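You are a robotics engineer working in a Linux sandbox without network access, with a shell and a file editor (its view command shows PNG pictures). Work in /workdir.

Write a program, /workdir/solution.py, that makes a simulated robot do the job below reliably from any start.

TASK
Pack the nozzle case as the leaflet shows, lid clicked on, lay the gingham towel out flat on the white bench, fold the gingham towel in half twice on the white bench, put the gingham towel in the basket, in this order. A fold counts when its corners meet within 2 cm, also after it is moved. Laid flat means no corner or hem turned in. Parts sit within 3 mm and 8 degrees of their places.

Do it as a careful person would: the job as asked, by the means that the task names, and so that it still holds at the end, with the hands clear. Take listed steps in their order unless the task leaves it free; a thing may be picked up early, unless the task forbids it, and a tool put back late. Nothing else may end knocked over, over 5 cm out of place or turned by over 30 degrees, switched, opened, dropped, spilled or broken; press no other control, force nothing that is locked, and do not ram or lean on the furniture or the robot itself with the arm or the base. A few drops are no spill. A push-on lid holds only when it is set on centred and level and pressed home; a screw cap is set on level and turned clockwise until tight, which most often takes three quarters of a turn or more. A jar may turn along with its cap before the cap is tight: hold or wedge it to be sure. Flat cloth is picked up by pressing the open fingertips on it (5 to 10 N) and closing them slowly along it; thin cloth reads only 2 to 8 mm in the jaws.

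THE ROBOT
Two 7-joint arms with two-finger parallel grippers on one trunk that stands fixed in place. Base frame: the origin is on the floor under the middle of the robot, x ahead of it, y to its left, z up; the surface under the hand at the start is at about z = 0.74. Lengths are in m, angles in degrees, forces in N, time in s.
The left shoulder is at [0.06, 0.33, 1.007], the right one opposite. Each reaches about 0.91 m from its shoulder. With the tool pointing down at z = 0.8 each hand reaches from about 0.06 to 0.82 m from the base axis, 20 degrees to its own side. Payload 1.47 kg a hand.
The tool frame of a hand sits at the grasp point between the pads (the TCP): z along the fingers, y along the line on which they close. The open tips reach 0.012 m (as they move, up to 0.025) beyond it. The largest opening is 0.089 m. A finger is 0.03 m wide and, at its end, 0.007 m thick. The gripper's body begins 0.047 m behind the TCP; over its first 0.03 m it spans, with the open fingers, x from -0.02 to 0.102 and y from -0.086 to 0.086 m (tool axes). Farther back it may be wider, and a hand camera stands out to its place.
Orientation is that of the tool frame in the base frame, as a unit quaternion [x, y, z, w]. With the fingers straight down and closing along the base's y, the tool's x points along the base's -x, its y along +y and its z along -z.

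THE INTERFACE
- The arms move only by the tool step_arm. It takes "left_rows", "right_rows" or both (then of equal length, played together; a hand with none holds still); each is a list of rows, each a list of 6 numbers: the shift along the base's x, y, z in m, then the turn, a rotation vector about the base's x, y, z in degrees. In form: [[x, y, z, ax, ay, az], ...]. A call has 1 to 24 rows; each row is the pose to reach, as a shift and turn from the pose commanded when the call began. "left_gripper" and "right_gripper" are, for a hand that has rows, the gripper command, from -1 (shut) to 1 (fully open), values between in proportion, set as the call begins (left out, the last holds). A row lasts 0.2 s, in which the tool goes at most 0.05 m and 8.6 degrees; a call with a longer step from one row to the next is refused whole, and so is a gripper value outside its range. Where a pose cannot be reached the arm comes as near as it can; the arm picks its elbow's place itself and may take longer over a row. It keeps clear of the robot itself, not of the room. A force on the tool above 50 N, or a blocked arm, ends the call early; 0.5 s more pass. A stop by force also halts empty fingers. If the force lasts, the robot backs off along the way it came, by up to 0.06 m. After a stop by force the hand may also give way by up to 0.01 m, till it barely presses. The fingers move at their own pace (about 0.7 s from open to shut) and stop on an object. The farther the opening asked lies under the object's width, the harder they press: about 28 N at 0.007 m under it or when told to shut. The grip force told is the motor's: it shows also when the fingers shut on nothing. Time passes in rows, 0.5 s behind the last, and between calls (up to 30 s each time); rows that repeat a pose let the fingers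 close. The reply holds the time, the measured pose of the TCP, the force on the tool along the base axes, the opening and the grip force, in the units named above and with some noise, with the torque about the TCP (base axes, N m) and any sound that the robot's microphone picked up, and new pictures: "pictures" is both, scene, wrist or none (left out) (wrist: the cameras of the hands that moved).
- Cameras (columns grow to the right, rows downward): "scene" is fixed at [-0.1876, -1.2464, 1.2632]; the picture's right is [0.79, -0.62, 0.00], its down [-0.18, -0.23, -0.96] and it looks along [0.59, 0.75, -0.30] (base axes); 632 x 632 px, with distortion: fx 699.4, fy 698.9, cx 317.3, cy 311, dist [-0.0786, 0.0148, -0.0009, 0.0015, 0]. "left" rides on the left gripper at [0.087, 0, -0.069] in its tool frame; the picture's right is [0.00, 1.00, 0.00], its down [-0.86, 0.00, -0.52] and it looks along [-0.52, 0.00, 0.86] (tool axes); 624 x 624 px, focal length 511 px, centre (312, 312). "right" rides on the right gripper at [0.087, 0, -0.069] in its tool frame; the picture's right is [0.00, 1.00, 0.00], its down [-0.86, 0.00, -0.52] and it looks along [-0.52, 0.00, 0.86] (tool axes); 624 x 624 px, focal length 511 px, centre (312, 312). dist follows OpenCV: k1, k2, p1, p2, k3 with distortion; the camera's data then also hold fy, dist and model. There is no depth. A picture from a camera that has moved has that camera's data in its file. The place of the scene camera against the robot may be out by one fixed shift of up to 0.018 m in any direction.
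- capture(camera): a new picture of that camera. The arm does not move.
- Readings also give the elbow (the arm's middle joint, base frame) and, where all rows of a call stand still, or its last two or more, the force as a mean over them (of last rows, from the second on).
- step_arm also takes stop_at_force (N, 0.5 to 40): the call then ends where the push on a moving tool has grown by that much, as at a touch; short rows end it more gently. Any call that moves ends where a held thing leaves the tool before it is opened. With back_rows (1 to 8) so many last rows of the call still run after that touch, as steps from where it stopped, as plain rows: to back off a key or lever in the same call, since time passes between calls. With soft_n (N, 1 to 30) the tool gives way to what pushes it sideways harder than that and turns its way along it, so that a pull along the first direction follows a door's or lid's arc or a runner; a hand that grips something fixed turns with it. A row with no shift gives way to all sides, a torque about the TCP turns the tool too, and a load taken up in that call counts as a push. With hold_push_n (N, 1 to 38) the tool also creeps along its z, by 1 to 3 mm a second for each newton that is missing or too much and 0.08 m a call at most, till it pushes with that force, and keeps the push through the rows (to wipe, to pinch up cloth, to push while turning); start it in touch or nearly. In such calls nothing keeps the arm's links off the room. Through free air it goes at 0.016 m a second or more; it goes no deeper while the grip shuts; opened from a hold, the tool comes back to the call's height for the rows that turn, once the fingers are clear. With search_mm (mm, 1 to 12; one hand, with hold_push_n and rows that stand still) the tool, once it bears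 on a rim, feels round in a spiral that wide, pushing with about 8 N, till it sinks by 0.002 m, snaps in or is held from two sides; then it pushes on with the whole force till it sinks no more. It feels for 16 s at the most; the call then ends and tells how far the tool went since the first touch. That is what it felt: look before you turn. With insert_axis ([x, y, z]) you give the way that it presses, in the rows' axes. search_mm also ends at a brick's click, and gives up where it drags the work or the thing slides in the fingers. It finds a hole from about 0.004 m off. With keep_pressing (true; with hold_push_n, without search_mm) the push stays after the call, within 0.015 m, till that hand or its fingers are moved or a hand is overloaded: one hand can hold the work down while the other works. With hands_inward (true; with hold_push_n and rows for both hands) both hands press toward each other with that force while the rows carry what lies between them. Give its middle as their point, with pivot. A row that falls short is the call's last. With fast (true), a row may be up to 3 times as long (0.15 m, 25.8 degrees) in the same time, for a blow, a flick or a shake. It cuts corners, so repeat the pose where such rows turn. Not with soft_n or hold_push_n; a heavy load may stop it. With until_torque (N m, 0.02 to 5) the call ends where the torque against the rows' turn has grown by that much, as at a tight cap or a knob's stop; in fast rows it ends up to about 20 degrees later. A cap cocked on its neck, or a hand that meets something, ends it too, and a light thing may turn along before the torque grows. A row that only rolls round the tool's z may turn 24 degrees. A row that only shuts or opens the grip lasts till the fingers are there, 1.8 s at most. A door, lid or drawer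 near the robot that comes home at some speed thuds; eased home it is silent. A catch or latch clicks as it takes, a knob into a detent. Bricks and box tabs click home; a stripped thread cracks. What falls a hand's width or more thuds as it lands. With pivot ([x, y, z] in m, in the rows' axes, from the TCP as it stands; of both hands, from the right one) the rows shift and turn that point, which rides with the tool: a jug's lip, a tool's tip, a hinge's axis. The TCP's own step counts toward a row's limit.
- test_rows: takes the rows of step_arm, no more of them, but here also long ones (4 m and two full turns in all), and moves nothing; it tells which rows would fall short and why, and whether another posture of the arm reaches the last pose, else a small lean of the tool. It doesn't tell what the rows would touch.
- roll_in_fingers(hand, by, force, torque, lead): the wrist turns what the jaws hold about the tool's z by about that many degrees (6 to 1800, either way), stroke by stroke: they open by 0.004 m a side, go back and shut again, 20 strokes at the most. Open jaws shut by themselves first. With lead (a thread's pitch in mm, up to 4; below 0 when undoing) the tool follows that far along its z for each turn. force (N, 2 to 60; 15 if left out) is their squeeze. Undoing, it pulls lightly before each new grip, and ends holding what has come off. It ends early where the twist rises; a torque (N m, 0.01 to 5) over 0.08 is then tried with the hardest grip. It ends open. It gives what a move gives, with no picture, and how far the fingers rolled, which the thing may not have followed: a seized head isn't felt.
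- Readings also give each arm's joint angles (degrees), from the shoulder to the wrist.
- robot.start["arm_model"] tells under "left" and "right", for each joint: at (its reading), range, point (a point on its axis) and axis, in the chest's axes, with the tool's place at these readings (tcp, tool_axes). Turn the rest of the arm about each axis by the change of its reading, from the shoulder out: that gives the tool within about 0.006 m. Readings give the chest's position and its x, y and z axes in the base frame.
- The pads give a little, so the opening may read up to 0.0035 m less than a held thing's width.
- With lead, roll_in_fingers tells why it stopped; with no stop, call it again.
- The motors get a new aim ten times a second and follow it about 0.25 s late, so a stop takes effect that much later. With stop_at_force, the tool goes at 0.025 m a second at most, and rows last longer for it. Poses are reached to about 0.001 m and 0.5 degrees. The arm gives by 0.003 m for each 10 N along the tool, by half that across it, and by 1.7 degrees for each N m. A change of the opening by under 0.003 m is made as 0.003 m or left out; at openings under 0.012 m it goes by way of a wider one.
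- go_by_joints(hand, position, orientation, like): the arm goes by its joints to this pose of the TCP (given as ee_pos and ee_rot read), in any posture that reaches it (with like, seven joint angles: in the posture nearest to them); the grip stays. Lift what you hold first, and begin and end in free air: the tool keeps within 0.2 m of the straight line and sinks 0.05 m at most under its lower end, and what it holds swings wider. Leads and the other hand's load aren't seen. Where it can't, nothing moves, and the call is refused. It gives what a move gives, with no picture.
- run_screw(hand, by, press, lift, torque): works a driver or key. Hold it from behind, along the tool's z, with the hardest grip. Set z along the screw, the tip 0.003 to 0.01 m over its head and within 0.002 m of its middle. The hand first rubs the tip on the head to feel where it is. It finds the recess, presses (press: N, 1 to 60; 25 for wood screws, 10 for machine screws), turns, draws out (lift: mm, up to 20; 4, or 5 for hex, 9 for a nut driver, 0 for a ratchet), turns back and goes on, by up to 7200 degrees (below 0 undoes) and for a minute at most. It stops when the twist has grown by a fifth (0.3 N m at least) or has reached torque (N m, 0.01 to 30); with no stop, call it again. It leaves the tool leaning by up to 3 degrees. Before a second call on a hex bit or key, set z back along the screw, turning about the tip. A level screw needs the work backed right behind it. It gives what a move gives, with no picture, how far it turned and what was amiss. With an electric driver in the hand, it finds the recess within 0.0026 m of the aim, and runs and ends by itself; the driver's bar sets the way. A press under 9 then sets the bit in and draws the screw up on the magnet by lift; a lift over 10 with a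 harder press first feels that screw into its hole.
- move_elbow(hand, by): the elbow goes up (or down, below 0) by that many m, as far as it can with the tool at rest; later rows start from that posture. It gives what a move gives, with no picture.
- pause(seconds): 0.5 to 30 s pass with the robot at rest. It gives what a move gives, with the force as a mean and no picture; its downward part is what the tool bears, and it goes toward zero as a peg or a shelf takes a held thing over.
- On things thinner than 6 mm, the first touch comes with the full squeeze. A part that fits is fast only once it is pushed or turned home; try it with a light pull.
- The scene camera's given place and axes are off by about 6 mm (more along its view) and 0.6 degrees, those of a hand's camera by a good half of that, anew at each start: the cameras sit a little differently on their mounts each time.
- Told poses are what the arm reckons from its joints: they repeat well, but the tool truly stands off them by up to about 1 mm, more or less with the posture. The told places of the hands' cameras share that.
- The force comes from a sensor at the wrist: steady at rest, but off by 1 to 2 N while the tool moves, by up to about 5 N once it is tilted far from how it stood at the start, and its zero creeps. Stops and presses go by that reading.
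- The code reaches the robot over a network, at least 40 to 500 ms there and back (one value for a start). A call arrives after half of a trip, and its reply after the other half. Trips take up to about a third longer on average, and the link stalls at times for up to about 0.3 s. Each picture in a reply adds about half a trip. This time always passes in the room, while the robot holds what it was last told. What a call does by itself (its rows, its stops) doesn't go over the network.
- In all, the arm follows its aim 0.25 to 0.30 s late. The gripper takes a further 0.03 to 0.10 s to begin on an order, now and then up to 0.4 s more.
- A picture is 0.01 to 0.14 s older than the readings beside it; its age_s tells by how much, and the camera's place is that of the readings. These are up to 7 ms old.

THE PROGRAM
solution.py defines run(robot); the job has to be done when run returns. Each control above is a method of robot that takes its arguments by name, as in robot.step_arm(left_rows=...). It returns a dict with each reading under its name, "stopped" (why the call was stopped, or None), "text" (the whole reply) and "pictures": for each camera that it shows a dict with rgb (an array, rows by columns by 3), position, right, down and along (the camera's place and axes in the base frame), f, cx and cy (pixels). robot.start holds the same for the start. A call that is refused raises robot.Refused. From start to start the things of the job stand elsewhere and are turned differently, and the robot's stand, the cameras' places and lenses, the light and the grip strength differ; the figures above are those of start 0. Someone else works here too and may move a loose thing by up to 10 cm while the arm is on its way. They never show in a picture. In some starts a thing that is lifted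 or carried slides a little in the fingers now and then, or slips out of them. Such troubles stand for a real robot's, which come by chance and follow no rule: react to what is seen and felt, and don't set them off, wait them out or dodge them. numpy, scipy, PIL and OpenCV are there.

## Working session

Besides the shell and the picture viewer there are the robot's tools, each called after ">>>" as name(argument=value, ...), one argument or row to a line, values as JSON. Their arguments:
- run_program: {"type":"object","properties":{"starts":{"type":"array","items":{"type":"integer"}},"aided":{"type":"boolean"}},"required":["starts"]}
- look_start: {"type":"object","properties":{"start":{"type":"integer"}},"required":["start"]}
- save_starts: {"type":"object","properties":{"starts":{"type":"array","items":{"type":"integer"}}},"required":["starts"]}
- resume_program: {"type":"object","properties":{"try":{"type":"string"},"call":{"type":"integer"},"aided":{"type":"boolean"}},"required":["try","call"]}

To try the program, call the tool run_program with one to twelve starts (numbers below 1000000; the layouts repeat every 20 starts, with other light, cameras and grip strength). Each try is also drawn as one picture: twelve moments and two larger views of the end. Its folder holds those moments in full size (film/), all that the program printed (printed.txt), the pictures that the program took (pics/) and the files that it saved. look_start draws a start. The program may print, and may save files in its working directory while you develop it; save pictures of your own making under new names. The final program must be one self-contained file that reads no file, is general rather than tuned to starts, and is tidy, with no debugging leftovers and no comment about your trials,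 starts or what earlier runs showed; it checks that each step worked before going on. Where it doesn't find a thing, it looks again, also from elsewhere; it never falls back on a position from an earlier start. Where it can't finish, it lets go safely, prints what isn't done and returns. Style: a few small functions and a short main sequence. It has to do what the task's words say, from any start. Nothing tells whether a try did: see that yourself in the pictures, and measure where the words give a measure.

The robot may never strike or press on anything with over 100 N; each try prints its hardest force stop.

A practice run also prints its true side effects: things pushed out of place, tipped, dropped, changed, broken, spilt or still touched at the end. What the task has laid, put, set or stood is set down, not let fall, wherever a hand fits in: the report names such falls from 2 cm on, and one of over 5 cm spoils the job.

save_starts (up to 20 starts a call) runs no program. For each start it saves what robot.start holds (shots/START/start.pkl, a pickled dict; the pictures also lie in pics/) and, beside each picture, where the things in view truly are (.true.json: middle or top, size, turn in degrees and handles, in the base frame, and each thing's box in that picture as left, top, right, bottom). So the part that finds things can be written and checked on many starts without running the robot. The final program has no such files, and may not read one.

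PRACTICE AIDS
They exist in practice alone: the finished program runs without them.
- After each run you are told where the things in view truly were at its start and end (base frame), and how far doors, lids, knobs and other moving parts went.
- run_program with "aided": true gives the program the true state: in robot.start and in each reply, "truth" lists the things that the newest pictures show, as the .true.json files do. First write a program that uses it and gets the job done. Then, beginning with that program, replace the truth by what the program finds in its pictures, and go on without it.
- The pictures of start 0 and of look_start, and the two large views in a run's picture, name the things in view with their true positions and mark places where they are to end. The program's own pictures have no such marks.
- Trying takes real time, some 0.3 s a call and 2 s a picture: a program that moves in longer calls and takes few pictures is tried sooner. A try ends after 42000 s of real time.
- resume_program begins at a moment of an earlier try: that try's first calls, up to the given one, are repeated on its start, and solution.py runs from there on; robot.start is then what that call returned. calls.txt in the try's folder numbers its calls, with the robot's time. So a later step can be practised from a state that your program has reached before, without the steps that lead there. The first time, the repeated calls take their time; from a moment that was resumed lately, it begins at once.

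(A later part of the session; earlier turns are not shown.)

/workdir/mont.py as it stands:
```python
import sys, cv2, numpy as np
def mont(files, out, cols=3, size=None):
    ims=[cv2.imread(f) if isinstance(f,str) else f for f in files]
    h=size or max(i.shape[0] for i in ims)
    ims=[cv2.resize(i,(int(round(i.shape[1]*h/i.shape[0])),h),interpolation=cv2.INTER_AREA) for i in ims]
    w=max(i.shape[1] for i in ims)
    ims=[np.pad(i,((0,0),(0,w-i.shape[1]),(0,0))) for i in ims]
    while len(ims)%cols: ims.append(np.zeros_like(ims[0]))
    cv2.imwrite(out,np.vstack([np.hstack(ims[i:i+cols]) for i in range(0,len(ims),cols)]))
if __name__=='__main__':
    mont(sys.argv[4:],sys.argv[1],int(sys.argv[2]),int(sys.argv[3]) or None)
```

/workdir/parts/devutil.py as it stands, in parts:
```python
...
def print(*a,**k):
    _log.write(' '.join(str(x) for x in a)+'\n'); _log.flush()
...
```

>>> run_program(
  starts=[100,101,102,103,104,105,106,107,108,109,110,111],
  aided=true,
)

```text
start 100: the program ran to its end; ended at 115 s after 60 calls; force stops 0; side effects: none; picture: runs/005_start100/film.png
truly, at the start (base frame, m): nozzle case middle [0.501, -0.333, 0.76], turned -76.0 degrees; large piping nozzle middle [0.403, -0.291, 0.764], turned -76.0 degrees; large piping nozzle middle [0.35, -0.348, 0.764], turned -76.0 degrees; large piping nozzle middle [0.424, -0.374, 0.764], turned -76.0 degrees; large piping nozzle middle [0.371, -0.431, 0.764], turned -76.0 degrees; small piping nozzle middle [0.34, -0.306, 0.759], turned -76.0 degrees; small piping nozzle middle [0.413, -0.332, 0.759], turned -76.0 degrees; small piping nozzle middle [0.361, -0.39, 0.759], turned -76.0 degrees; small piping nozzle middle [0.434, -0.416, 0.759],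 turned -76.0 degrees; nozzle case lid middle [0.584, -0.312, 0.769], turned -76.0 degrees; gingham towel middle [0.454, 0.023, 0.762], its own corners [[0.441, 0.047, 0.741], [0.523, -0.1, 0.745], [0.374, -0.082, 0.741], [0.417, 0.193, 0.761]], 21% lying open; white bench top [0.596, 0.045, 0.74], turned -90.0 degrees; draining tray middle [0.462, -0.342, 0.744], turned -76.0 degrees; nozzle leaflet middle [0.783, 0.086, 0.873], turned -85.0 degrees
truly, at the end (base frame, m): nozzle case middle [0.502, -0.335, 0.76], turned -76.0 degrees; large piping nozzle middle [0.404, -0.292, 0.764], turned -76.0 degrees; large piping nozzle middle [0.351, -0.349, 0.764], turned -76.0 degrees; large piping nozzle middle [0.424, -0.376, 0.764], turned -76.0 degrees; large piping nozzle middle [0.371, -0.433, 0.764], turned -76.0 degrees; small piping nozzle middle [0.341, -0.308, 0.759], turned -76.0 degrees; small piping nozzle middle [0.414, -0.334, 0.759], turned -76.0 degrees; small piping nozzle middle [0.361, -0.391, 0.759], turned -76.0 degrees; small piping nozzle middle [0.434, -0.418, 0.759], turned -76.0 degrees; nozzle case lid middle [0.584, -0.315, 0.769], turned -76.0 degrees; gingham towel middle [0.426, -0.173, 0.755], its own corners [[0.433, 0.046, 0.744], [0.45, -0.202, 0.747], [0.279, -0.251, 0.745], [0.345, -0.247, 0.741]], 28% lying open; basket top [0.435, 0.471, 0.745], turned -93.0 degrees; draining tray middle [0.463, -0.344, 0.744], turned -76.0 degrees; basket middle [0.435, 0.471, 0.762], turned -93.0 degrees; purple t-shirt middle [0.773, 0.471, 0.776], its own corners (two of the hem, then the upper outer ends) [[0.776, 0.392, 0.745], [0.77, 0.464, 0.745], [0.874, 0.515, 0.745], [0.695, 0.419, 0.745]], the middle of its top edge [0.801, 0.554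, 0.749], 21% lying open

start 101: the program ran to its end; ended at 107 s after 61 calls; force stops 1, the hardest at 69 N; side effects: nz basket was pushed out of place; picture: runs/005_start101/film.png
truly, at the start (base frame, m): nozzle case middle [0.554, -0.339, 0.76], turned -91.0 degrees; large piping nozzle middle [0.471, -0.272, 0.764], turned -91.0 degrees; large piping nozzle middle [0.405, -0.313, 0.764], turned -91.0 degrees; large piping nozzle middle [0.469, -0.358, 0.764], turned -91.0 degrees; large piping nozzle middle [0.403, -0.399, 0.764], turned -91.0 degrees; small piping nozzle middle [0.406, -0.27, 0.759], turned -91.0 degrees; small piping nozzle middle [0.47, -0.315, 0.759], turned -91.0 degrees; small piping nozzle middle [0.404, -0.356, 0.759], turned -91.0 degrees; small piping nozzle middle [0.468, -0.401, 0.759], turned -91.0 degrees; nozzle case lid middle [0.639, -0.341, 0.769], turned -91.0 degrees; gingham towel middle [0.504, 0.023, 0.762], its own corners [[0.491, 0.048, 0.741], [0.573, -0.1, 0.745], [0.424, -0.082, 0.741], [0.467, 0.193, 0.761]], 21% lying open; white bench top [0.646, 0.045, 0.74], turned -90.0 degrees; basket top [0.503, 0.457, 0.745], turned -90.0 degrees; draining tray middle [0.514, -0.338, 0.744], turned -91.0 degrees; nozzle leaflet middle [0.842, 0.038, 0.873], turned -80.0 degrees
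truly, at the end (base frame, m): nozzle case middle [0.554, -0.339, 0.76], turned -91.0 degrees; large piping nozzle middle [0.471, -0.272, 0.764], turned -91.0 degrees; large piping nozzle middle [0.405, -0.313, 0.764], turned -91.0 degrees; large piping nozzle middle [0.469, -0.358, 0.764], turned -91.0 degrees; large piping nozzle middle [0.403, -0.399, 0.764], turned -91.0 degrees; small piping nozzle middle [0.406, -0.27, 0.759], turned -91.0 degrees; small piping nozzle middle [0.47, -0.315, 0.759], turned -91.0 degrees; small piping nozzle middle [0.404, -0.356, 0.759], turned -91.0 degrees; small piping nozzle middle [0.468, -0.401, 0.759], turned -91.0 degrees; nozzle case lid middle [0.639, -0.341, 0.769], turned -91.0 degrees; gingham towel middle [0.671, -0.009, 0.756], its own corners [[0.704, 0.211, 0.741], [0.631, -0.166, 0.741], [0.611, -0.175, 0.741], [0.727, 0.159, 0.741]], 26% lying open; basket top [0.434, 0.487, 0.745], turned -90.0 degrees; draining tray middle [0.514, -0.338, 0.744], turned -91.0 degrees; basket middle [0.434, 0.487, 0.762], turned -90.0 degrees

start 102: the program ran to its end; ended at 111 s after 60 calls; force stops 2, the hardest at 59 N; side effects: nz basket was pushed out of place; nz basket is still touched; picture: runs/005_start102/film.png
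truly, at the start (base frame, m): nozzle case middle [0.554, -0.355, 0.76], turned -86.0 degrees; large piping nozzle middle [0.465, -0.297, 0.764], turned -86.0 degrees; large piping nozzle middle [0.403, -0.344, 0.764], turned -86.0 degrees; large piping nozzle middle [0.471, -0.382, 0.764], turned -86.0 degrees; large piping nozzle middle [0.409, -0.43, 0.764], turned -86.0 degrees; small piping nozzle middle [0.4, -0.301, 0.759], turned -86.0 degrees; small piping nozzle middle [0.468, -0.34, 0.759], turned -86.0 degrees; small piping nozzle middle [0.406, -0.387, 0.759], turned -86.0 degrees; small piping nozzle middle [0.474, -0.425, 0.759], turned -86.0 degrees; nozzle case lid middle [0.639, -0.349, 0.769], turned -86.0 degrees; gingham towel middle [0.504, 0.023, 0.762], its own corners [[0.491, 0.047, 0.741], [0.573, -0.1, 0.745], [0.424, -0.082, 0.741], [0.467, 0.193, 0.761]], 21% lying open; white bench top [0.646, 0.045, 0.74], turned -90.0 degrees; basket top [0.489, 0.397, 0.745], turned -79.0 degrees; draining tray middle [0.515, -0.358, 0.744], turned -86.0 degrees; nozzle leaflet middle [0.851, 0.082, 0.873], turned -89.0 degrees; basket middle [0.489, 0.397, 0.762], turned -79.0 degrees
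truly, at the end (base frame, m): nozzle case middle [0.554, -0.355, 0.76], turned -86.0 degrees; large piping nozzle middle [0.465, -0.297, 0.764], turned -86.0 degrees; large piping nozzle middle [0.403, -0.344, 0.764], turned -86.0 degrees; large piping nozzle middle [0.471, -0.382, 0.764], turned -86.0 degrees; large piping nozzle middle [0.409, -0.43, 0.764], turned -86.0 degrees; small piping nozzle middle [0.4, -0.301, 0.759], turned -86.0 degrees; small piping nozzle middle [0.468, -0.34, 0.759], turned -86.0 degrees; small piping nozzle middle [0.406, -0.387, 0.759], turned -86.0 degrees; small piping nozzle middle [0.474, -0.425, 0.759], turned -86.0 degrees; nozzle case lid middle [0.639, -0.349, 0.769], turned -86.0 degrees; gingham towel middle [0.715, -0.034, 0.755], its own corners [[0.808, 0.184, 0.748], [0.702, -0.177, 0.741], [0.656, -0.249, 0.777], [0.787, 0.094, 0.764]], 23% lying open; basket top [0.262, 0.496, 0.745], turned -76.0 degrees; draining tray middle [0.515, -0.358, 0.744], turned -86.0 degrees; basket middle [0.262, 0.496, 0.762], turned -76.0 degrees

start 103: the program ran to its end; ended at 116 s after 61 calls; force stops 0; side effects: none; picture: runs/005_start103/film.png
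truly, at the start (base frame, m): nozzle case middle [0.501, -0.38, 0.76], turned -90.0 degrees; large piping nozzle middle [0.416, -0.316, 0.764], turned -90.0 degrees; large piping nozzle middle [0.351, -0.359, 0.764], turned -90.0 degrees; large piping nozzle middle [0.416, -0.402, 0.764], turned -90.0 degrees; large piping nozzle middle [0.351, -0.445, 0.764], turned -90.0 degrees; small piping nozzle middle [0.351, -0.316, 0.759], turned -90.0 degrees; small piping nozzle middle [0.416, -0.359, 0.759], turned -90.0 degrees; small piping nozzle middle [0.351, -0.402, 0.759], turned -90.0 degrees; small piping nozzle middle [0.416, -0.445, 0.759], turned -90.0 degrees; nozzle case lid middle [0.586, -0.38, 0.769], turned -90.0 degrees; gingham towel middle [0.454, -0.027, 0.762], its own corners [[0.441, -0.003, 0.741], [0.523, -0.15, 0.745], [0.374, -0.132, 0.741], [0.417, 0.143, 0.761]], 21% lying open; white bench top [0.596, -0.005, 0.74], turned -90.0 degrees; draining tray middle [0.461, -0.38, 0.744], turned -90.0 degrees
truly, at the end (base frame, m): nozzle case middle [0.501, -0.38, 0.76], turned -90.0 degrees; large piping nozzle middle [0.416, -0.316, 0.764], turned -90.0 degrees; large piping nozzle middle [0.351, -0.359, 0.764], turned -90.0 degrees; large piping nozzle middle [0.416, -0.402, 0.764], turned -90.0 degrees; large piping nozzle middle [0.351, -0.445, 0.764], turned -90.0 degrees; small piping nozzle middle [0.351, -0.316, 0.759], turned -90.0 degrees; small piping nozzle middle [0.416, -0.359, 0.759], turned -90.0 degrees; small piping nozzle middle [0.351, -0.402, 0.759], turned -90.0 degrees; small piping nozzle middle [0.416, -0.445, 0.759], turned -90.0 degrees; nozzle case lid middle [0.586, -0.38, 0.769], turned -90.0 degrees;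 gingham towel middle [0.463, 0.409, 0.753], its own corners [[0.571, 0.424, 0.761], [0.571, 0.462, 0.747], [0.561, 0.388, 0.751], [0.586, 0.369, 0.762]], 24% lying open; white bench top [0.596, -0.005, 0.74], turned -90.0 degrees; basket top [0.452, 0.423, 0.745], turned -82.0 degrees; draining tray middle [0.461, -0.38, 0.744], turned -90.0 degrees; basket middle [0.452, 0.423, 0.762], turned -82.0 degrees; purple t-shirt middle [0.779, 0.4, 0.776], its own corners (two of the hem, then the upper outer ends) [[0.787, 0.321, 0.745], [0.777, 0.393, 0.745], [0.877, 0.452, 0.745], [0.705, 0.343, 0.745]], the middle of its top edge [0.801, 0.485, 0.749], 20% lying open

start 104: the program ran to its end; ended at 132 s after 61 calls; force stops 0; side effects: none; picture: runs/005_start104/film.png
truly, at the start (base frame, m): nozzle case middle [0.503, -0.43, 0.76], turned -88.0 degrees; large piping nozzle middle [0.416, -0.369, 0.764], turned -88.0 degrees; large piping nozzle middle [0.353, -0.414, 0.764], turned -88.0 degrees; large piping nozzle middle [0.419, -0.455, 0.764], turned -88.0 degrees; large piping nozzle middle [0.356, -0.5, 0.764], turned -88.0 degrees; small piping nozzle middle [0.351, -0.371, 0.759], turned -88.0 degrees; small piping nozzle middle [0.418, -0.412, 0.759], turned -88.0 degrees; small piping nozzle middle [0.354, -0.457, 0.759], turned -88.0 degrees; small piping nozzle middle [0.421, -0.498, 0.759], turned -88.0 degrees; nozzle case lid middle [0.588, -0.427, 0.769], turned -88.0 degrees; gingham towel middle [0.454, -0.077, 0.762], its own corners [[0.441, -0.052, 0.741], [0.523, -0.2, 0.745], [0.374, -0.182, 0.741], [0.417, 0.093, 0.761]], 21% lying open; white bench top [0.596, -0.055, 0.74], turned -90.0 degrees;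 basket top [0.484, 0.351, 0.745], turned -87.0 degrees; nozzle leaflet middle [0.756, -0.03, 0.873], turned -81.0 degrees; draining tray middle [0.463, -0.432, 0.744], turned -88.0 degrees; basket middle [0.484, 0.351, 0.762], turned -87.0 degrees
truly, at the end (base frame, m): nozzle case middle [0.503, -0.43, 0.76], turned -88.0 degrees; large piping nozzle middle [0.416, -0.369, 0.764], turned -88.0 degrees; large piping nozzle middle [0.353, -0.414, 0.764], turned -88.0 degrees; large piping nozzle middle [0.419, -0.455, 0.764], turned -88.0 degrees; large piping nozzle middle [0.356, -0.5, 0.764], turned -88.0 degrees; small piping nozzle middle [0.351, -0.371, 0.759], turned -88.0 degrees; small piping nozzle middle [0.418, -0.412, 0.759], turned -88.0 degrees; small piping nozzle middle [0.354, -0.457, 0.759], turned -88.0 degrees; small piping nozzle middle [0.421, -0.498, 0.759], turned -88.0 degrees; nozzle case lid middle [0.588, -0.427, 0.769], turned -88.0 degrees; gingham towel middle [0.366, -0.192, 0.748], its own corners [[0.432, -0.247, 0.75], [0.397, -0.309, 0.751], [0.273, -0.337, 0.744], [0.438, -0.124, 0.741]], 28% lying open; white bench top [0.596, -0.055, 0.74], turned -90.0 degrees; basket top [0.484, 0.351, 0.745], turned -87.0 degrees; draining tray middle [0.463, -0.432, 0.744], turned -88.0 degrees; basket middle [0.484, 0.351, 0.762], turned -87.0 degrees; purple t-shirt middle [0.794, 0.382, 0.776], its own corners (two of the hem, then the upper outer ends) [[0.801, 0.303, 0.745], [0.791, 0.375, 0.745], [0.893, 0.431, 0.745], [0.719, 0.326, 0.745]], the middle of its top edge [0.818, 0.466, 0.749], 20% lying open

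start 105: the program ran to its end; ended at 117 s after 60 calls; force stops 1, the hardest at 58 N; side effects: tee basket tipped; nz basket was pushed out of place; tee basket was pushed out of place; picture: runs/005_start105/film.png
truly, at the start (base frame, m): nozzle case middle [0.551, -0.38, 0.76], turned -90.0 degrees; large piping nozzle middle [0.466, -0.316, 0.764], turned -90.0 degrees; large piping nozzle middle [0.401, -0.359, 0.764], turned -90.0 degrees; large piping nozzle middle [0.466, -0.402, 0.764], turned -90.0 degrees; large piping nozzle middle [0.401, -0.445, 0.764], turned -90.0 degrees; small piping nozzle middle [0.401, -0.316, 0.759], turned -90.0 degrees; small piping nozzle middle [0.466, -0.359, 0.759], turned -90.0 degrees; small piping nozzle middle [0.401, -0.402, 0.759], turned -90.0 degrees; small piping nozzle middle [0.466, -0.445, 0.759], turned -90.0 degrees; nozzle case lid middle [0.636, -0.38, 0.769], turned -90.0 degrees; gingham towel middle [0.504, -0.027, 0.762], its own corners [[0.491, -0.003, 0.741], [0.573, -0.15, 0.745], [0.424, -0.132, 0.741], [0.467, 0.143, 0.761]], 21% lying open; white bench top [0.646, -0.005, 0.74], turned -90.0 degrees; draining tray middle [0.511, -0.38, 0.744], turned -90.0 degrees
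truly, at the end (base frame, m): nozzle case middle [0.551, -0.38, 0.76], turned -90.0 degrees; large piping nozzle middle [0.466, -0.316, 0.764], turned -90.0 degrees; large piping nozzle middle [0.401, -0.359, 0.764], turned -90.0 degrees; large piping nozzle middle [0.466, -0.402, 0.764], turned -90.0 degrees; large piping nozzle middle [0.401, -0.445, 0.764], turned -90.0 degrees; small piping nozzle middle [0.401, -0.316, 0.759], turned -90.0 degrees; small piping nozzle middle [0.466, -0.359, 0.759], turned -90.0 degrees; small piping nozzle middle [0.401, -0.402, 0.759], turned -90.0 degrees; small piping nozzle middle [0.466, -0.445, 0.759], turned -90.0 degrees; nozzle case lid middle [0.636, -0.38, 0.769], turned -90.0 degrees; gingham towel middle [0.671, -0.044, 0.754], its own corners [[0.692, 0.179, 0.741], [0.708, -0.198, 0.741], [0.604, -0.244, 0.741], [0.741, 0.107, 0.751]], 31% lying open; white bench top [0.646, -0.005, 0.74], turned -90.0 degrees; basket top [0.323, 0.409, 0.745], turned -79.0 degrees; draining tray middle [0.511, -0.38, 0.744], turned -90.0 degrees; washing tub middle [0.635, 0.46, 0.87], turned 56.0 degrees; basket middle [0.323, 0.409, 0.762], turned -79.0 degrees

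start 106: the program ran to its end; ended at 121 s after 61 calls; force stops 0; side effects: none; picture: runs/005_start106/film.png
truly, at the start (base frame, m): nozzle case middle [0.503, -0.208, 0.76], turned -94.0 degrees; large piping nozzle middle [0.423, -0.138, 0.764], turned -94.0 degrees; large piping nozzle middle [0.355, -0.177, 0.764], turned -94.0 degrees; large piping nozzle middle [0.417, -0.224, 0.764], turned -94.0 degrees; large piping nozzle middle [0.35, -0.263, 0.764], turned -94.0 degrees; small piping nozzle middle [0.358, -0.134, 0.759], turned -94.0 degrees; small piping nozzle middle [0.42, -0.181, 0.759], turned -94.0 degrees; small piping nozzle middle [0.352, -0.22, 0.759], turned -94.0 degrees; small piping nozzle middle [0.415, -0.267, 0.759], turned -94.0 degrees; nozzle case lid middle [0.588, -0.213, 0.769], turned -94.0 degrees; gingham towel middle [0.454, 0.123, 0.762], its own corners [[0.441, 0.147, 0.741], [0.523, 0.0, 0.745], [0.374, 0.018, 0.741], [0.417, 0.293, 0.761]], 21% lying open; white bench top [0.596, 0.145, 0.74], turned -90.0 degrees; basket top [0.476, 0.564, 0.745], turned -90.0 degrees; draining tray middle [0.464, -0.205, 0.744], turned -94.0 degrees; nozzle leaflet middle [0.773, 0.165, 0.873], turned -100.0 degrees
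truly, at the end (base frame, m): nozzle case middle [0.494, -0.197, 0.76], turned -91.0 degrees; large piping nozzle middle [0.41, -0.13, 0.764], turned -92.0 degrees; large piping nozzle middle [0.344, -0.171, 0.764], turned -92.0 degrees; large piping nozzle middle [0.409, -0.216, 0.764], turned -91.0 degrees; large piping nozzle middle [0.343, -0.257, 0.764], turned -92.0 degrees; small piping nozzle middle [0.346, -0.128, 0.759], turned -92.0 degrees; small piping nozzle middle [0.41, -0.173, 0.759], turned -92.0 degrees; small piping nozzle middle [0.344, -0.214, 0.759], turned -91.0 degrees; small piping nozzle middle [0.408, -0.259, 0.759], turned -92.0 degrees; nozzle case lid middle [0.579, -0.198, 0.769], turned -91.0 degrees; gingham towel middle [0.496, 0.495, 0.761], its own corners [[0.433, 0.526, 0.75], [0.695, 0.406, 0.745], [0.396, 0.345, 0.749], [0.527, 0.573, 0.76]], 38% lying open; white bench top [0.596, 0.145, 0.74], turned -90.0 degrees; basket top [0.476, 0.564, 0.745], turned -90.0 degrees; draining tray middle [0.455, -0.196, 0.744], turned -92.0 degrees; basket middle [0.476, 0.564, 0.762], turned -90.0 degrees; purple t-shirt middle [0.787, 0.565, 0.776], its own corners (two of the hem, then the upper outer ends) [[0.798, 0.486, 0.745], [0.785, 0.558, 0.745], [0.884, 0.618, 0.745], [0.714, 0.506, 0.745]], the middle of its top edge [0.807, 0.65, 0.749], 21% lying open

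start 107: the program ran to its end; ended at 102 s after 61 calls; force stops 1, the hardest at 54 N; side effects: nz basket was pushed out of place; nz basket is still touched; picture: runs/005_start107/film.png
truly, at the start (base frame, m): nozzle case middle [0.501, -0.234, 0.76], turned -92.0 degrees; large piping nozzle middle [0.418, -0.167, 0.764], turned -92.0 degrees; large piping nozzle middle [0.352, -0.208, 0.764], turned -92.0 degrees; large piping nozzle middle [0.415, -0.253, 0.764], turned -92.0 degrees; large piping nozzle middle [0.349, -0.294, 0.764], turned -92.0 degrees; small piping nozzle middle [0.353, -0.165, 0.759], turned -92.0 degrees; small piping nozzle middle [0.417, -0.21, 0.759], turned -92.0 degrees; small piping nozzle middle [0.35, -0.251, 0.759], turned -92.0 degrees; small piping nozzle middle [0.414, -0.296, 0.759], turned -92.0 degrees; nozzle case lid middle [0.586, -0.237, 0.769], turned -92.0 degrees; gingham towel middle [0.454, 0.123, 0.762], its own corners [[0.441, 0.147, 0.741], [0.523, 0.0, 0.745], [0.374, 0.018, 0.741], [0.417, 0.293, 0.761]], 21% lying open; white bench top [0.596, 0.145, 0.74], turned -90.0 degrees; draining tray middle [0.461, -0.233, 0.744], turned -92.0 degrees; nozzle leaflet middle [0.778, 0.161, 0.873], turned -90.0 degrees
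truly, at the end (base frame, m): nozzle case middle [0.501, -0.234, 0.76], turned -92.0 degrees; large piping nozzle middle [0.418, -0.167, 0.764], turned -92.0 degrees; large piping nozzle middle [0.352, -0.208, 0.764], turned -92.0 degrees; large piping nozzle middle [0.415, -0.253, 0.764], turned -92.0 degrees; large piping nozzle middle [0.349, -0.294, 0.764], turned -92.0 degrees; small piping nozzle middle [0.353, -0.165, 0.759], turned -92.0 degrees; small piping nozzle middle [0.417, -0.21, 0.759], turned -92.0 degrees; small piping nozzle middle [0.35, -0.251, 0.759], turned -92.0 degrees; small piping nozzle middle [0.414, -0.296, 0.759], turned -92.0 degrees; nozzle case lid middle [0.586, -0.237, 0.769], turned -92.0 degrees; gingham towel middle [0.342, 0.134, 0.743], its own corners [[0.373, 0.325, 0.77], [0.323, -0.064, 0.744], [0.274, -0.107, 0.743], [0.295, 0.335, 0.741]], 45% lying open; white bench top [0.596, 0.145, 0.74], turned -90.0 degrees; basket top [0.277, 0.04, 0.75], turned -92.0 degrees; draining tray middle [0.461, -0.233, 0.744], turned -92.0 degrees; basket middle [0.277, 0.04, 0.767], turned -92.0 degrees

start 108: the program ran to its end; ended at 123 s after 61 calls; force stops 0; side effects: none; picture: runs/005_start108/film.png
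truly, at the start (base frame, m): nozzle case middle [0.501, -0.28, 0.76], turned -90.0 degrees; large piping nozzle middle [0.416, -0.216, 0.764], turned -90.0 degrees; large piping nozzle middle [0.351, -0.259, 0.764], turned -90.0 degrees; large piping nozzle middle [0.416, -0.302, 0.764], turned -90.0 degrees; large piping nozzle middle [0.351, -0.345, 0.764], turned -90.0 degrees; small piping nozzle middle [0.351, -0.216, 0.759], turned -90.0 degrees; small piping nozzle middle [0.416, -0.259, 0.759], turned -90.0 degrees; small piping nozzle middle [0.351, -0.302, 0.759], turned -90.0 degrees; small piping nozzle middle [0.416, -0.345, 0.759], turned -90.0 degrees; nozzle case lid middle [0.586, -0.28, 0.769], turned -90.0 degrees; gingham towel middle [0.454, 0.073, 0.762], its own corners [[0.441, 0.097, 0.741], [0.523, -0.05, 0.745], [0.374, -0.032, 0.741], [0.417, 0.243, 0.761]], 21% lying open; white bench top [0.596, 0.095, 0.74], turned -90.0 degrees; draining tray middle [0.461, -0.28, 0.744], turned -90.0 degrees
truly, at the end (base frame, m): nozzle case middle [0.501, -0.28, 0.76], turned -90.0 degrees; large piping nozzle middle [0.416, -0.216, 0.764], turned -90.0 degrees; large piping nozzle middle [0.351, -0.259, 0.764], turned -90.0 degrees; large piping nozzle middle [0.416, -0.302, 0.764], turned -90.0 degrees; large piping nozzle middle [0.351, -0.345, 0.764], turned -90.0 degrees; small piping nozzle middle [0.351, -0.216, 0.759], turned -90.0 degrees; small piping nozzle middle [0.416, -0.259, 0.759], turned -90.0 degrees; small piping nozzle middle [0.351, -0.302, 0.759], turned -90.0 degrees; small piping nozzle middle [0.416, -0.345, 0.759], turned -90.0 degrees; nozzle case lid middle [0.586, -0.28, 0.769], turned -90.0 degrees; gingham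 towel middle [0.442, 0.401, 0.762], its own corners [[0.314, 0.527, 0.756], [0.46, 0.321, 0.747], [0.365, 0.276, 0.747], [0.367, 0.538, 0.752]], 30% lying open; white bench top [0.596, 0.095, 0.74], turned -90.0 degrees; basket top [0.427, 0.479, 0.745], turned -92.0 degrees; draining tray middle [0.461, -0.28, 0.744], turned -90.0 degrees; basket middle [0.427, 0.479, 0.762], turned -92.0 degrees

start 109: the program ran to its end; ended at 112 s after 61 calls; force stops 2, the hardest at 55 N; side effects: nz basket was pushed out of place; tee basket was pushed out of place; picture: runs/005_start109/film.png
truly, at the start (base frame, m): nozzle case middle [0.552, -0.367, 0.76], turned -88.0 degrees; large piping nozzle middle [0.465, -0.306, 0.764], turned -88.0 degrees; large piping nozzle middle [0.402, -0.352, 0.764], turned -88.0 degrees; large piping nozzle middle [0.468, -0.392, 0.764], turned -88.0 degrees; large piping nozzle middle [0.405, -0.438, 0.764], turned -88.0 degrees; small piping nozzle middle [0.4, -0.309, 0.759], turned -88.0 degrees; small piping nozzle middle [0.466, -0.349, 0.759], turned -88.0 degrees; small piping nozzle middle [0.403, -0.395, 0.759], turned -88.0 degrees; small piping nozzle middle [0.47, -0.435, 0.759], turned -88.0 degrees; nozzle case lid middle [0.637, -0.364, 0.769], turned -88.0 degrees; gingham towel middle [0.504, -0.027, 0.762], its own corners [[0.491, -0.002, 0.741], [0.573, -0.15, 0.745], [0.424, -0.132, 0.741], [0.467, 0.143, 0.761]], 21% lying open; white bench top [0.646, -0.005, 0.74], turned -90.0 degrees; draining tray middle [0.512, -0.369, 0.744], turned -88.0 degrees; basket middle [0.512, 0.389, 0.762], turned -90.0 degrees; nozzle leaflet middle [0.817, 0.025, 0.873], turned -92.0 degrees
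truly, at the end (base frame, m): nozzle case middle [0.552, -0.367, 0.76], turned -88.0 degrees; large piping nozzle middle [0.465, -0.306, 0.764], turned -88.0 degrees; large piping nozzle middle [0.402, -0.352, 0.764], turned -88.0 degrees; large piping nozzle middle [0.468, -0.392, 0.764], turned -88.0 degrees; large piping nozzle middle [0.405, -0.438, 0.764], turned -88.0 degrees; small piping nozzle middle [0.4, -0.309, 0.759], turned -88.0 degrees; small piping nozzle middle [0.466, -0.349, 0.759], turned -88.0 degrees; small piping nozzle middle [0.403, -0.395, 0.759], turned -88.0 degrees; small piping nozzle middle [0.47, -0.435, 0.759], turned -88.0 degrees; nozzle case lid middle [0.637, -0.364, 0.769], turned -88.0 degrees; gingham towel middle [0.682, -0.052, 0.753], its own corners [[0.675, 0.157, 0.741], [0.608, -0.218, 0.743], [0.668, -0.254, 0.768], [0.706, 0.088, 0.747]], 27% lying open; white bench top [0.646, -0.005, 0.74], turned -90.0 degrees; basket top [0.354, 0.389, 0.745], turned -84.0 degrees; draining tray middle [0.512, -0.369, 0.744], turned -88.0 degrees; basket middle [0.354, 0.389, 0.762], turned -84.0 degrees; purple t-shirt middle [0.642, 0.49, 0.768], its own corners (two of the hem, then the upper outer ends) [[0.645, 0.418, 0.746], [0.644, 0.494, 0.746], [0.768, 0.518, 0.748], [0.558, 0.448, 0.745]], the middle of its top edge [0.679, 0.568, 0.749], 22% lying open

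start 110: the program ran to its end; ended at 99 s after 60 calls; force stops 1, the hardest at 66 N; side effects: nz basket was pushed out of place; picture: runs/005_start110/film.png
truly, at the start (base frame, m): nozzle case middle [0.554, -0.278, 0.76], turned -92.0 degrees; large piping nozzle middle [0.472, -0.21, 0.764], turned -92.0 degrees; large piping nozzle middle [0.405, -0.25, 0.764], turned -92.0 degrees; large piping nozzle middle [0.468, -0.296, 0.764], turned -92.0 degrees; large piping nozzle middle [0.401, -0.336, 0.764], turned -92.0 degrees; small piping nozzle middle [0.407, -0.207, 0.759], turned -92.0 degrees; small piping nozzle middle [0.47, -0.253, 0.759], turned -92.0 degrees; small piping nozzle middle [0.403, -0.293, 0.759], turned -92.0 degrees; small piping nozzle middle [0.466, -0.339, 0.759], turned -92.0 degrees; nozzle case lid middle [0.639, -0.281, 0.769], turned -92.0 degrees; gingham towel middle [0.504, 0.073, 0.762], its own corners [[0.491, 0.097, 0.741], [0.573, -0.05, 0.745], [0.424, -0.032, 0.741], [0.467, 0.243, 0.761]], 21% lying open; white bench top [0.646, 0.095, 0.74], turned -90.0 degrees; draining tray middle [0.514, -0.276, 0.744], turned -92.0 degrees; nozzle leaflet middle [0.805, 0.079, 0.873], turned -83.0 degrees
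truly, at the end (base frame, m): nozzle case middle [0.554, -0.278, 0.76], turned -92.0 degrees; large piping nozzle middle [0.472, -0.21, 0.764], turned -92.0 degrees; large piping nozzle middle [0.405, -0.25, 0.764], turned -92.0 degrees; large piping nozzle middle [0.468, -0.296, 0.764], turned -92.0 degrees; large piping nozzle middle [0.401, -0.336, 0.764], turned -92.0 degrees; small piping nozzle middle [0.407, -0.207, 0.759], turned -92.0 degrees; small piping nozzle middle [0.47, -0.253, 0.759], turned -92.0 degrees; small piping nozzle middle [0.403, -0.293, 0.759], turned -92.0 degrees; small piping nozzle middle [0.466, -0.339, 0.759], turned -92.0 degrees; nozzle case lid middle [0.639, -0.281, 0.769], turned -92.0 degrees; gingham towel middle [0.657, 0.053, 0.754], its own corners [[0.634, 0.157, 0.769], [0.674, -0.083, 0.741], [0.603, -0.13, 0.741], [0.626, 0.014, 0.748]], 24% lying open; white bench top [0.646, 0.095, 0.74], turned -90.0 degrees; basket top [0.482, 0.535, 0.745], turned -70.0 degrees; draining tray middle [0.514, -0.276, 0.744], turned -92.0 degrees; basket middle [0.482, 0.535, 0.762], turned -70.0 degrees

start 111: the program ran to its end; ended at 116 s after 61 calls; force stops 1, the hardest at 51 N; side effects: nz basket was pushed out of place; picture: runs/005_start111/film.png
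truly, at the start (base frame, m): nozzle case middle [0.501, -0.28, 0.76], turned -90.0 degrees; large piping nozzle middle [0.416, -0.216, 0.764], turned -90.0 degrees; large piping nozzle middle [0.351, -0.259, 0.764], turned -90.0 degrees; large piping nozzle middle [0.416, -0.302, 0.764], turned -90.0 degrees; large piping nozzle middle [0.351, -0.345, 0.764], turned -90.0 degrees; small piping nozzle middle [0.351, -0.216, 0.759], turned -90.0 degrees; small piping nozzle middle [0.416, -0.259, 0.759], turned -90.0 degrees; small piping nozzle middle [0.351, -0.302, 0.759], turned -90.0 degrees; small piping nozzle middle [0.416, -0.345, 0.759], turned -90.0 degrees; nozzle case lid middle [0.586, -0.28, 0.769], turned -90.0 degrees; gingham towel middle [0.454, 0.073, 0.762], its own corners [[0.441, 0.097, 0.741], [0.523, -0.05, 0.745], [0.374, -0.032, 0.741], [0.417, 0.243, 0.761]], 21% lying open; white bench top [0.596, 0.095, 0.74], turned -90.0 degrees; basket top [0.441, 0.454, 0.745], turned -99.0 degrees; draining tray middle [0.461, -0.28, 0.744], turned -90.0 degrees
truly, at the end (base frame, m): nozzle case middle [0.501, -0.28, 0.76], turned -90.0 degrees; large piping nozzle middle [0.416, -0.216, 0.764], turned -90.0 degrees; large piping nozzle middle [0.351, -0.259, 0.764], turned -90.0 degrees; large piping nozzle middle [0.416, -0.302, 0.764], turned -90.0 degrees; large piping nozzle middle [0.351, -0.345, 0.764], turned -90.0 degrees; small piping nozzle middle [0.351, -0.216, 0.759], turned -90.0 degrees; small piping nozzle middle [0.416, -0.259, 0.759], turned -90.0 degrees; small piping nozzle middle [0.351, -0.302, 0.759], turned -90.0 degrees; small piping nozzle middle [0.416, -0.345, 0.759], turned -90.0 degrees; nozzle case lid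 middle [0.586, -0.28, 0.769], turned -90.0 degrees; gingham towel middle [0.441, 0.315, 0.763], its own corners [[0.544, 0.365, 0.746], [0.516, 0.405, 0.759], [0.535, 0.263, 0.753], [0.428, 0.196, 0.747]], 27% lying open; white bench top [0.596, 0.095, 0.74], turned -90.0 degrees; basket top [0.42, 0.334, 0.745], turned -89.0 degrees; draining tray middle [0.461, -0.28, 0.744], turned -90.0 degrees; basket middle [0.42, 0.334, 0.762], turned -89.0 degrees
```

```bash
cd /workdir; cat > sumlog.py <<'E'
import sys,re,ast,numpy as np
for d in sys.argv[1:]:
    print('==',d); out=[]
    for l in open(d+'/log.txt'):
        m=re.match(r'\s+towel (\S*) (\[\[.*\]\]) top (\S+) open (\S+)',l)
        if m and m[1] in('flat1','flat2','fold1','fold2'):
            C=np.array(ast.literal_eval(m[2])); e=[np.linalg.norm(C[i]-C[(i+1)%4])*1000 for i in range(4)]
            out.append(f"{m[1]}[{' '.join('%.0f'%x for x in e)}] o{m[4]} z{(float(m[3])-.74)*1000:.0f}\n")
        elif l.startswith('shut'): out.append('shut'+str([round(float(x)*1000,1) for x in re.findall(r'o=(\S+)',l)]))
        elif 'STOP' in l and 'changed by' not in l: out.append(l.split()[0]+':'+l.split('STOP stopped in')[1][:48].strip())
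        elif l.startswith('taut'):
            y=re.findall(r'[lr] \[\s*\S+\s+(\S+)',l); out.append('taut%.0f'%((float(y[0])-float(y[1]))*1000))
    print(' ',' '.join(out))
E
python3 sumlog.py runs/005_start1{00,01,02,03,04,05,06,07,08,09,10,11}; tail -1 runs/005_start104/log.txt | cut -c1-60
python3 mont.py v/a.png 6 312 $(for s in 100 101 102 103 104 106; do ls runs/005_start$s/*flat1.png; done) $(for s in 100 101 102 103 104 106; do ls runs/005_start$s/*flat2.png; done) $(for s in 100 101 102 103 104 106; do ls runs/005_start$s/*fold1.png; done) $(for s in 100 101 102 103 104 106; do ls runs/005_start$s/*fold2.png; done)
```

```text
== runs/005_start100
  shut[2.8, 2.3] taut336 flat1[426 258 425 295] o0.92 z24
 shut[0.0, 9.9] taut462 flat2[288 228 65 306] o0.42 z45
 shut[0.0, 2.1] fold1:row 11 (left hand): the arm was blocked (arm ne fold1[281 94 67 309] o0.35 z68
 shut[2.3, 88.8] fold2[249 178 66 306] o0.28 z79
 shut[0.0, 88.8]
== runs/005_start101
  shut[2.7, 2.5] taut336 flat1[400 36 384 72] o0.27 z54
 shut[0.0, 0.0] taut460 flat2[400 36 384 72] o0.27 z54
 shut[4.5, 6.5] fold1[384 22 354 57] o0.26 z50
 shut[0.0, 88.7] fold2[384 22 354 57] o0.26 z50
 shut[0.0, 88.7]
== runs/005_start102
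  shut[2.9, 2.3] taut335 flat1[390 58 398 67] o0.23 z53
 shut[0.0, 0.0] taut461 laid:row 19 (left hand): the force on the tool passe flat2[390 58 398 67] o0.23 z53
 shut[3.2, 2.0] fold1[372 93 368 88] o0.23 z61
 shut[0.0, 88.4] fold2[372 93 368 88] o0.23 z61
 shut[0.0, 88.4] inbasket:row 9 (left hand): the force on the tool passed
== runs/005_start103
  shut[2.3, 2.1] taut339 flat1[431 259 415 305] o0.94 z22
 shut[4.0, 3.6] taut393 flat2[447 282 438 278] o0.95 z18
 shut[2.7, 3.2] fold1[404 75 452 69] o0.37 z23
 shut[3.2, 88.8] fold2[44 78 105 105] o0.19 z48
 shut[12.0, 88.8]
== runs/005_start104
  shut[2.9, 2.3] taut335 flat1[426 255 382 306] o0.92 z26
 shut[2.9, 2.3] taut366 flat2[429 262 424 295] o0.96 z15
 shut[2.0, 2.0] fold1[430 128 463 40] o0.43 z45
 shut[0.8, 88.4] fold2[73 127 269 121] o0.28 z44
 shut[0.0, 88.4]
== runs/005_start105
  shut[2.9, 2.0] taut334 flat1[388 53 397 92] o0.26 z63
 shut[0.0, 0.0] taut461 flat2[388 53 397 92] o0.26 z63
 shut[4.1, 9.6] fold1[376 114 371 87] o0.31 z51
 shut[0.0, 88.7] fold2[377 114 377 88] o0.31 z51
 shut[37.7, 88.7] inbasket:row 15 (left hand): the held thing left the too
== runs/005_start106
  shut[3.2, 2.4] taut335 flat1[417 310 404 283] o0.87 z27
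 shut[2.0, 3.2] taut392 flat2[473 309 402 298] o0.95 z25
 shut[1.6, 0.0] fold1:row 3 (right hand): the held thing left the too fold1[466 309 433 290] o0.97 z20
 shut[2.8, 88.8] fold2[28 310 273 231] o0.47 z36
 shut[10.8, 88.8]
== runs/005_start107
  shut[2.7, 2.4] taut336 flat1[372 257 407 284] o0.86 z28
 shut[2.4, 3.2] taut393 flat2[458 309 423 287] o0.95 z16
 shut[6.0, 2.4] fold1:row 14 (left hand): the force on the tool passe fold1[405 66 442 84] o0.46 z34
 shut[5.3, 88.7] fold2[391 65 441 85] o0.45 z30
 shut[0.0, 88.7] lifted:row 3 (left hand): the held thing left the tool
== runs/005_start108
  shut[2.4, 2.4] taut339 flat1[425 255 395 307] o0.93 z25
 shut[2.9, 2.4] taut402 flat2[471 309 429 297] o0.96 z17
 shut[7.9, 2.9] fold1:row 14 (left hand): the held thing left the too fold1[423 91 436 28] o0.51 z30
 shut[4.1, 88.8] fold2[45 91 52 74] o0.27 z28
 shut[4.3, 88.8]
== runs/005_start109
  shut[2.7, 2.3] taut336 flat1[409 19 359 110] o0.23 z73
 shut[0.0, 0.0] taut460 flat2[409 19 359 110] o0.23 z73
 shut[4.6, 7.2] fold1[375 74 337 68] o0.26 z49
 shut[1.9, 88.9] fold2[381 74 345 76] o0.27 z48
 shut[0.0, 88.9]
== runs/005_start110
  shut[2.8, 2.4] taut336 flat1[363 76 405 106] o0.23 z56
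 shut[0.0, 0.0] taut460 flat2[363 76 405 106] o0.23 z56
 shut[0.0, 0.0] fold1[359 81 423 121] o0.25 z50
 shut[2.8, 88.4] fold2[211 84 137 150] o0.2 z62
 shut[0.0, 88.4] inbasket:row 16 (left hand): the force on the tool passe
== runs/005_start111
  shut[2.9, 2.3] taut337 flat1[368 257 414 286] o0.86 z24
 shut[2.3, 2.9] taut379 flat2[453 312 431 293] o0.97 z19
 shut[33.5, 2.3] fold1:row 3 (left hand): the held thing left the tool fold1[441 306 428 290] o0.93 z23
 shut[0.0, 88.9] fold2[367 307 376 287] o0.81 z33
 shut[4.4, 88.9]
end t=131.1 real=1392 | l [0.4841 0.3504 1.0505] F[-0.4, 0.2
```

View /workdir/v/a.png

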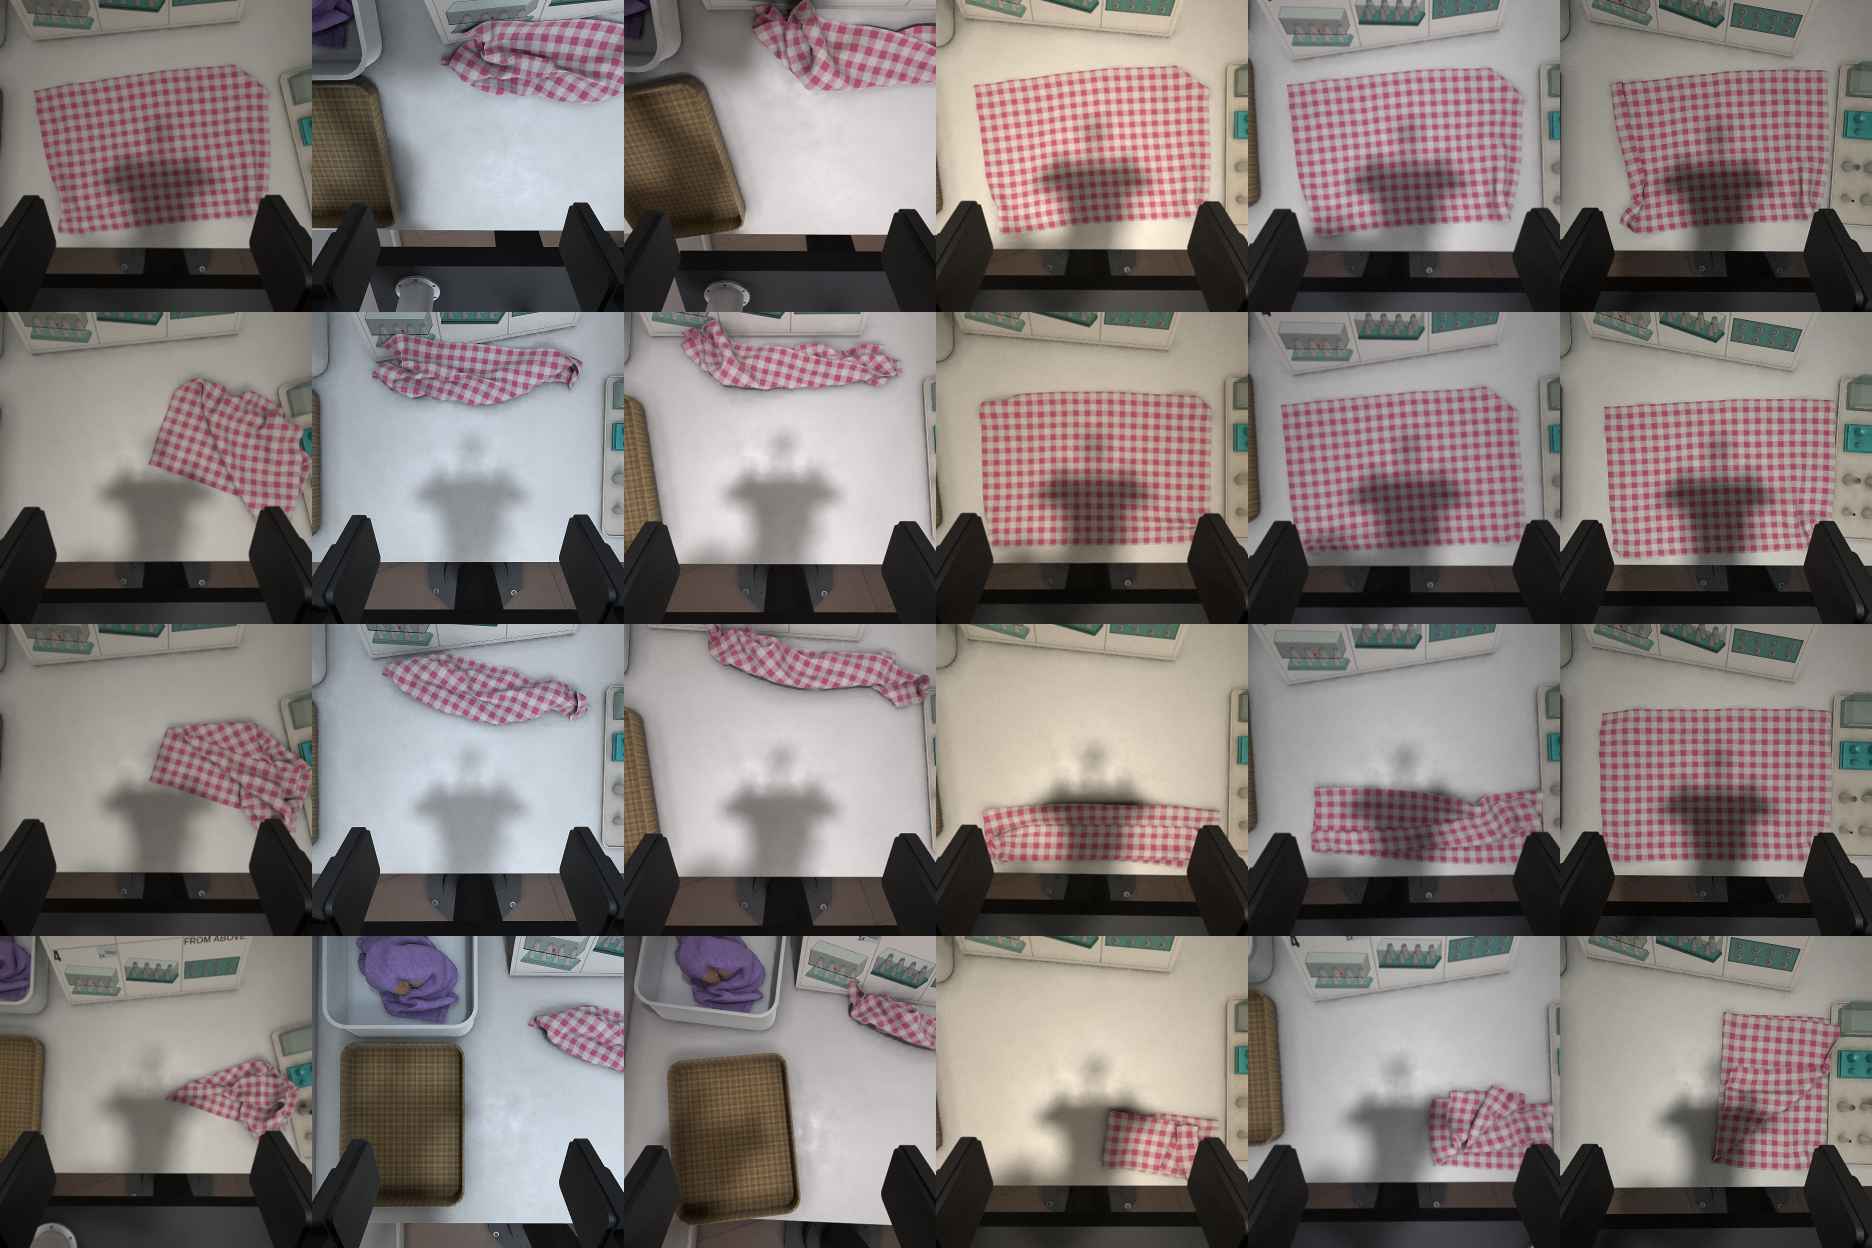

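```bash
cd /workdir; sed -n 7,10p runs/005_start101/log.txt | cut -c1-420; echo; sed -n 13,36p runs/005_start103/log.txt | cut -c1-200; python3 mont.py v/a.png 3 624 runs/005_start108/*flat2.png runs/005_start106/*fold1.png runs/005_start108/*fold1held.png
```

```text
       left nearest corner 3 [-0.0002  0.0001 -0.0123]
       right nearest corner 2 [-0.0018 -0.0046 -0.0331]
laid t=19.1 real=265 | l [0.6755 0.1901 1.0908] F[-0.6, 0.0, 0.4] o=0.0027 | r [ 0.6644 -0.1397  1.0912] F[-0.1, -0.3, -0.1] o=0.0025 
top t=22.7 real=304 | l [0.6747 0.1885 1.0999] F[-0.4, 0.2, -0.5] o=0.0885 | r [ 0.6641 -0.1433  1.0935] F[0.1, 0.0, 0.1] o=0.0887 

up t=41.1 real=548 | l [0.5046 0.1669 1.1076] F[-0.2, 0.0, -0.2] o=0.0027 | r [ 0.5053 -0.2158  1.1077] F[0.1, 0.3, 0.0] o=0.0027 
taut t=42.4 real=570 | l [0.5044 0.1724 1.1077] F[-0.2, -1.6, 0.0] o=0.0032 | r [ 0.5049 -0.2211  1.1076] F[0.1, 1.8, -0.5] o=0.0032 | STOP stopped in row 2 (left hand): the force on the tool changed 
   towel  [[0.5, 0.206, 0.842], [0.499, -0.246, 0.845], [0.488, -0.229, 1.073], [0.485, 0.173, 1.086]] top 1.104 open 0.21 {}
       left nearest corner 3 [-0.0194  0.0006 -0.0217]
       right nearest corner 2 [-0.0169 -0.0079 -0.0346]
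laid t=47.0 real=649 | l [0.3035 0.1676 0.7723] F[-0.1, 0.0, 0.0] o=0.0027 | r [ 0.3041 -0.2185  0.7728] F[0.0, 0.0, -0.1] o=0.0027 
top t=51.9 real=689 | l [ 0.406  -0.0153  1.1608] F[0.4, -1.4, 0.2] o=0.0888 | r [ 0.4062 -0.356   0.9504] F[0.0, 0.6, -0.3] o=0.0888 
   towel flat2 [[0.559, 0.208, 0.741], [0.566, -0.239, 0.741], [0.284, -0.247, 0.745], [0.282, 0.191, 0.743]] top 0.758 open 0.95 {}
shut t=63.3 real=818 | l [0.5427 0.1913 0.7661] F[-0.4, -3.9, 6.1] o=0.0027 | r [ 0.5487 -0.2229  0.7667] F[0.2, 6.1, 5.3] o=0.0032 
fold1 t=66.8 real=863 | l [0.3003 0.18   0.7689] F[0.2, -7.5, 1.2] o=0.0027 | r [ 0.3033 -0.2365  0.7703] F[0.9, 7.8, 3.4] o=0.0032 
   towel  [[0.332, 0.174, 0.744], [0.328, -0.236, 0.745], [0.261, -0.249, 0.75], [0.272, 0.206, 0.741]] top 0.757 open 0.37 {}
       left nearest corner 0 [ 0.0317 -0.006  -0.0249]
       right nearest corner 1 [ 0.0247  0.0005 -0.0253]
top t=73.0 real=919 | l [ 0.405  -0.0104  1.156 ] F[0.4, -1.4, 0.3] o=0.0884 | r [ 0.4052 -0.3601  0.9453] F[-0.1, 0.4, -0.2] o=0.0888 
   towel fold1 [[0.333, 0.17, 0.743], [0.328, -0.234, 0.744], [0.255, -0.251, 0.747], [0.271, 0.201, 0.741]] top 0.763 open 0.37 {}
shut t=79.5 real=979 | l [0.3712 0.1629 0.7672] F[0.1, -0.5, 5.8] o=0.0032 | r [ 0.405  -0.3598  0.9452] F[-0.3, 0.0, 0.1] o=0.0888 
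fold2 t=84.0 real=1050 | l [ 0.361  -0.2193  0.7747] F[-0.5, 0.3, 2.1] o=0.0036 | r [ 0.405  -0.3598  0.9452] F[-0.2, 0.4, -0.3] o=0.0888 
   towel  [[0.336, -0.229, 0.784], [0.333, -0.238, 0.744], [0.256, -0.252, 0.747], [0.292, -0.153, 0.748]] top 0.786 open 0.19 {}
       left nearest corner 0 [-0.025  -0.0097  0.0093]
       right nearest corner 0 [-0.069   0.1308 -0.1612]
top t=88.9 real=1098 | l [ 0.4043 -0.0144  1.1585] F[0.3, -1.4, 0.1] o=0.0888 | r [ 0.405  -0.3597  0.9451] F[-0.3, 0.0, -0.4] o=0.0888 
   towel fold2 [[0.333, -0.233, 0.788], [0.333, -0.238, 0.744], [0.256, -0.251, 0.747], [0.283, -0.15, 0.747]] top 0.788 open 0.19 {}
shut t=95.4 real=1181 | l [ 0.3711 -0.0497  0.7702] F[1.1, -0.5, 6.0] o=0.012 | r [ 0.4048 -0.3598  0.9454] F[0.0, -0.1, -0.2] o=0.0888 
lifted t=98.0 real=1239 | l [ 0.3672 -0.1462  1.0362] F[-0.1, 0.1, -0.2] o=0.0044 | r [ 0.4049 -0.3597  0.9453] F[0.3, 0.1, -0.3] o=0.0888 
```

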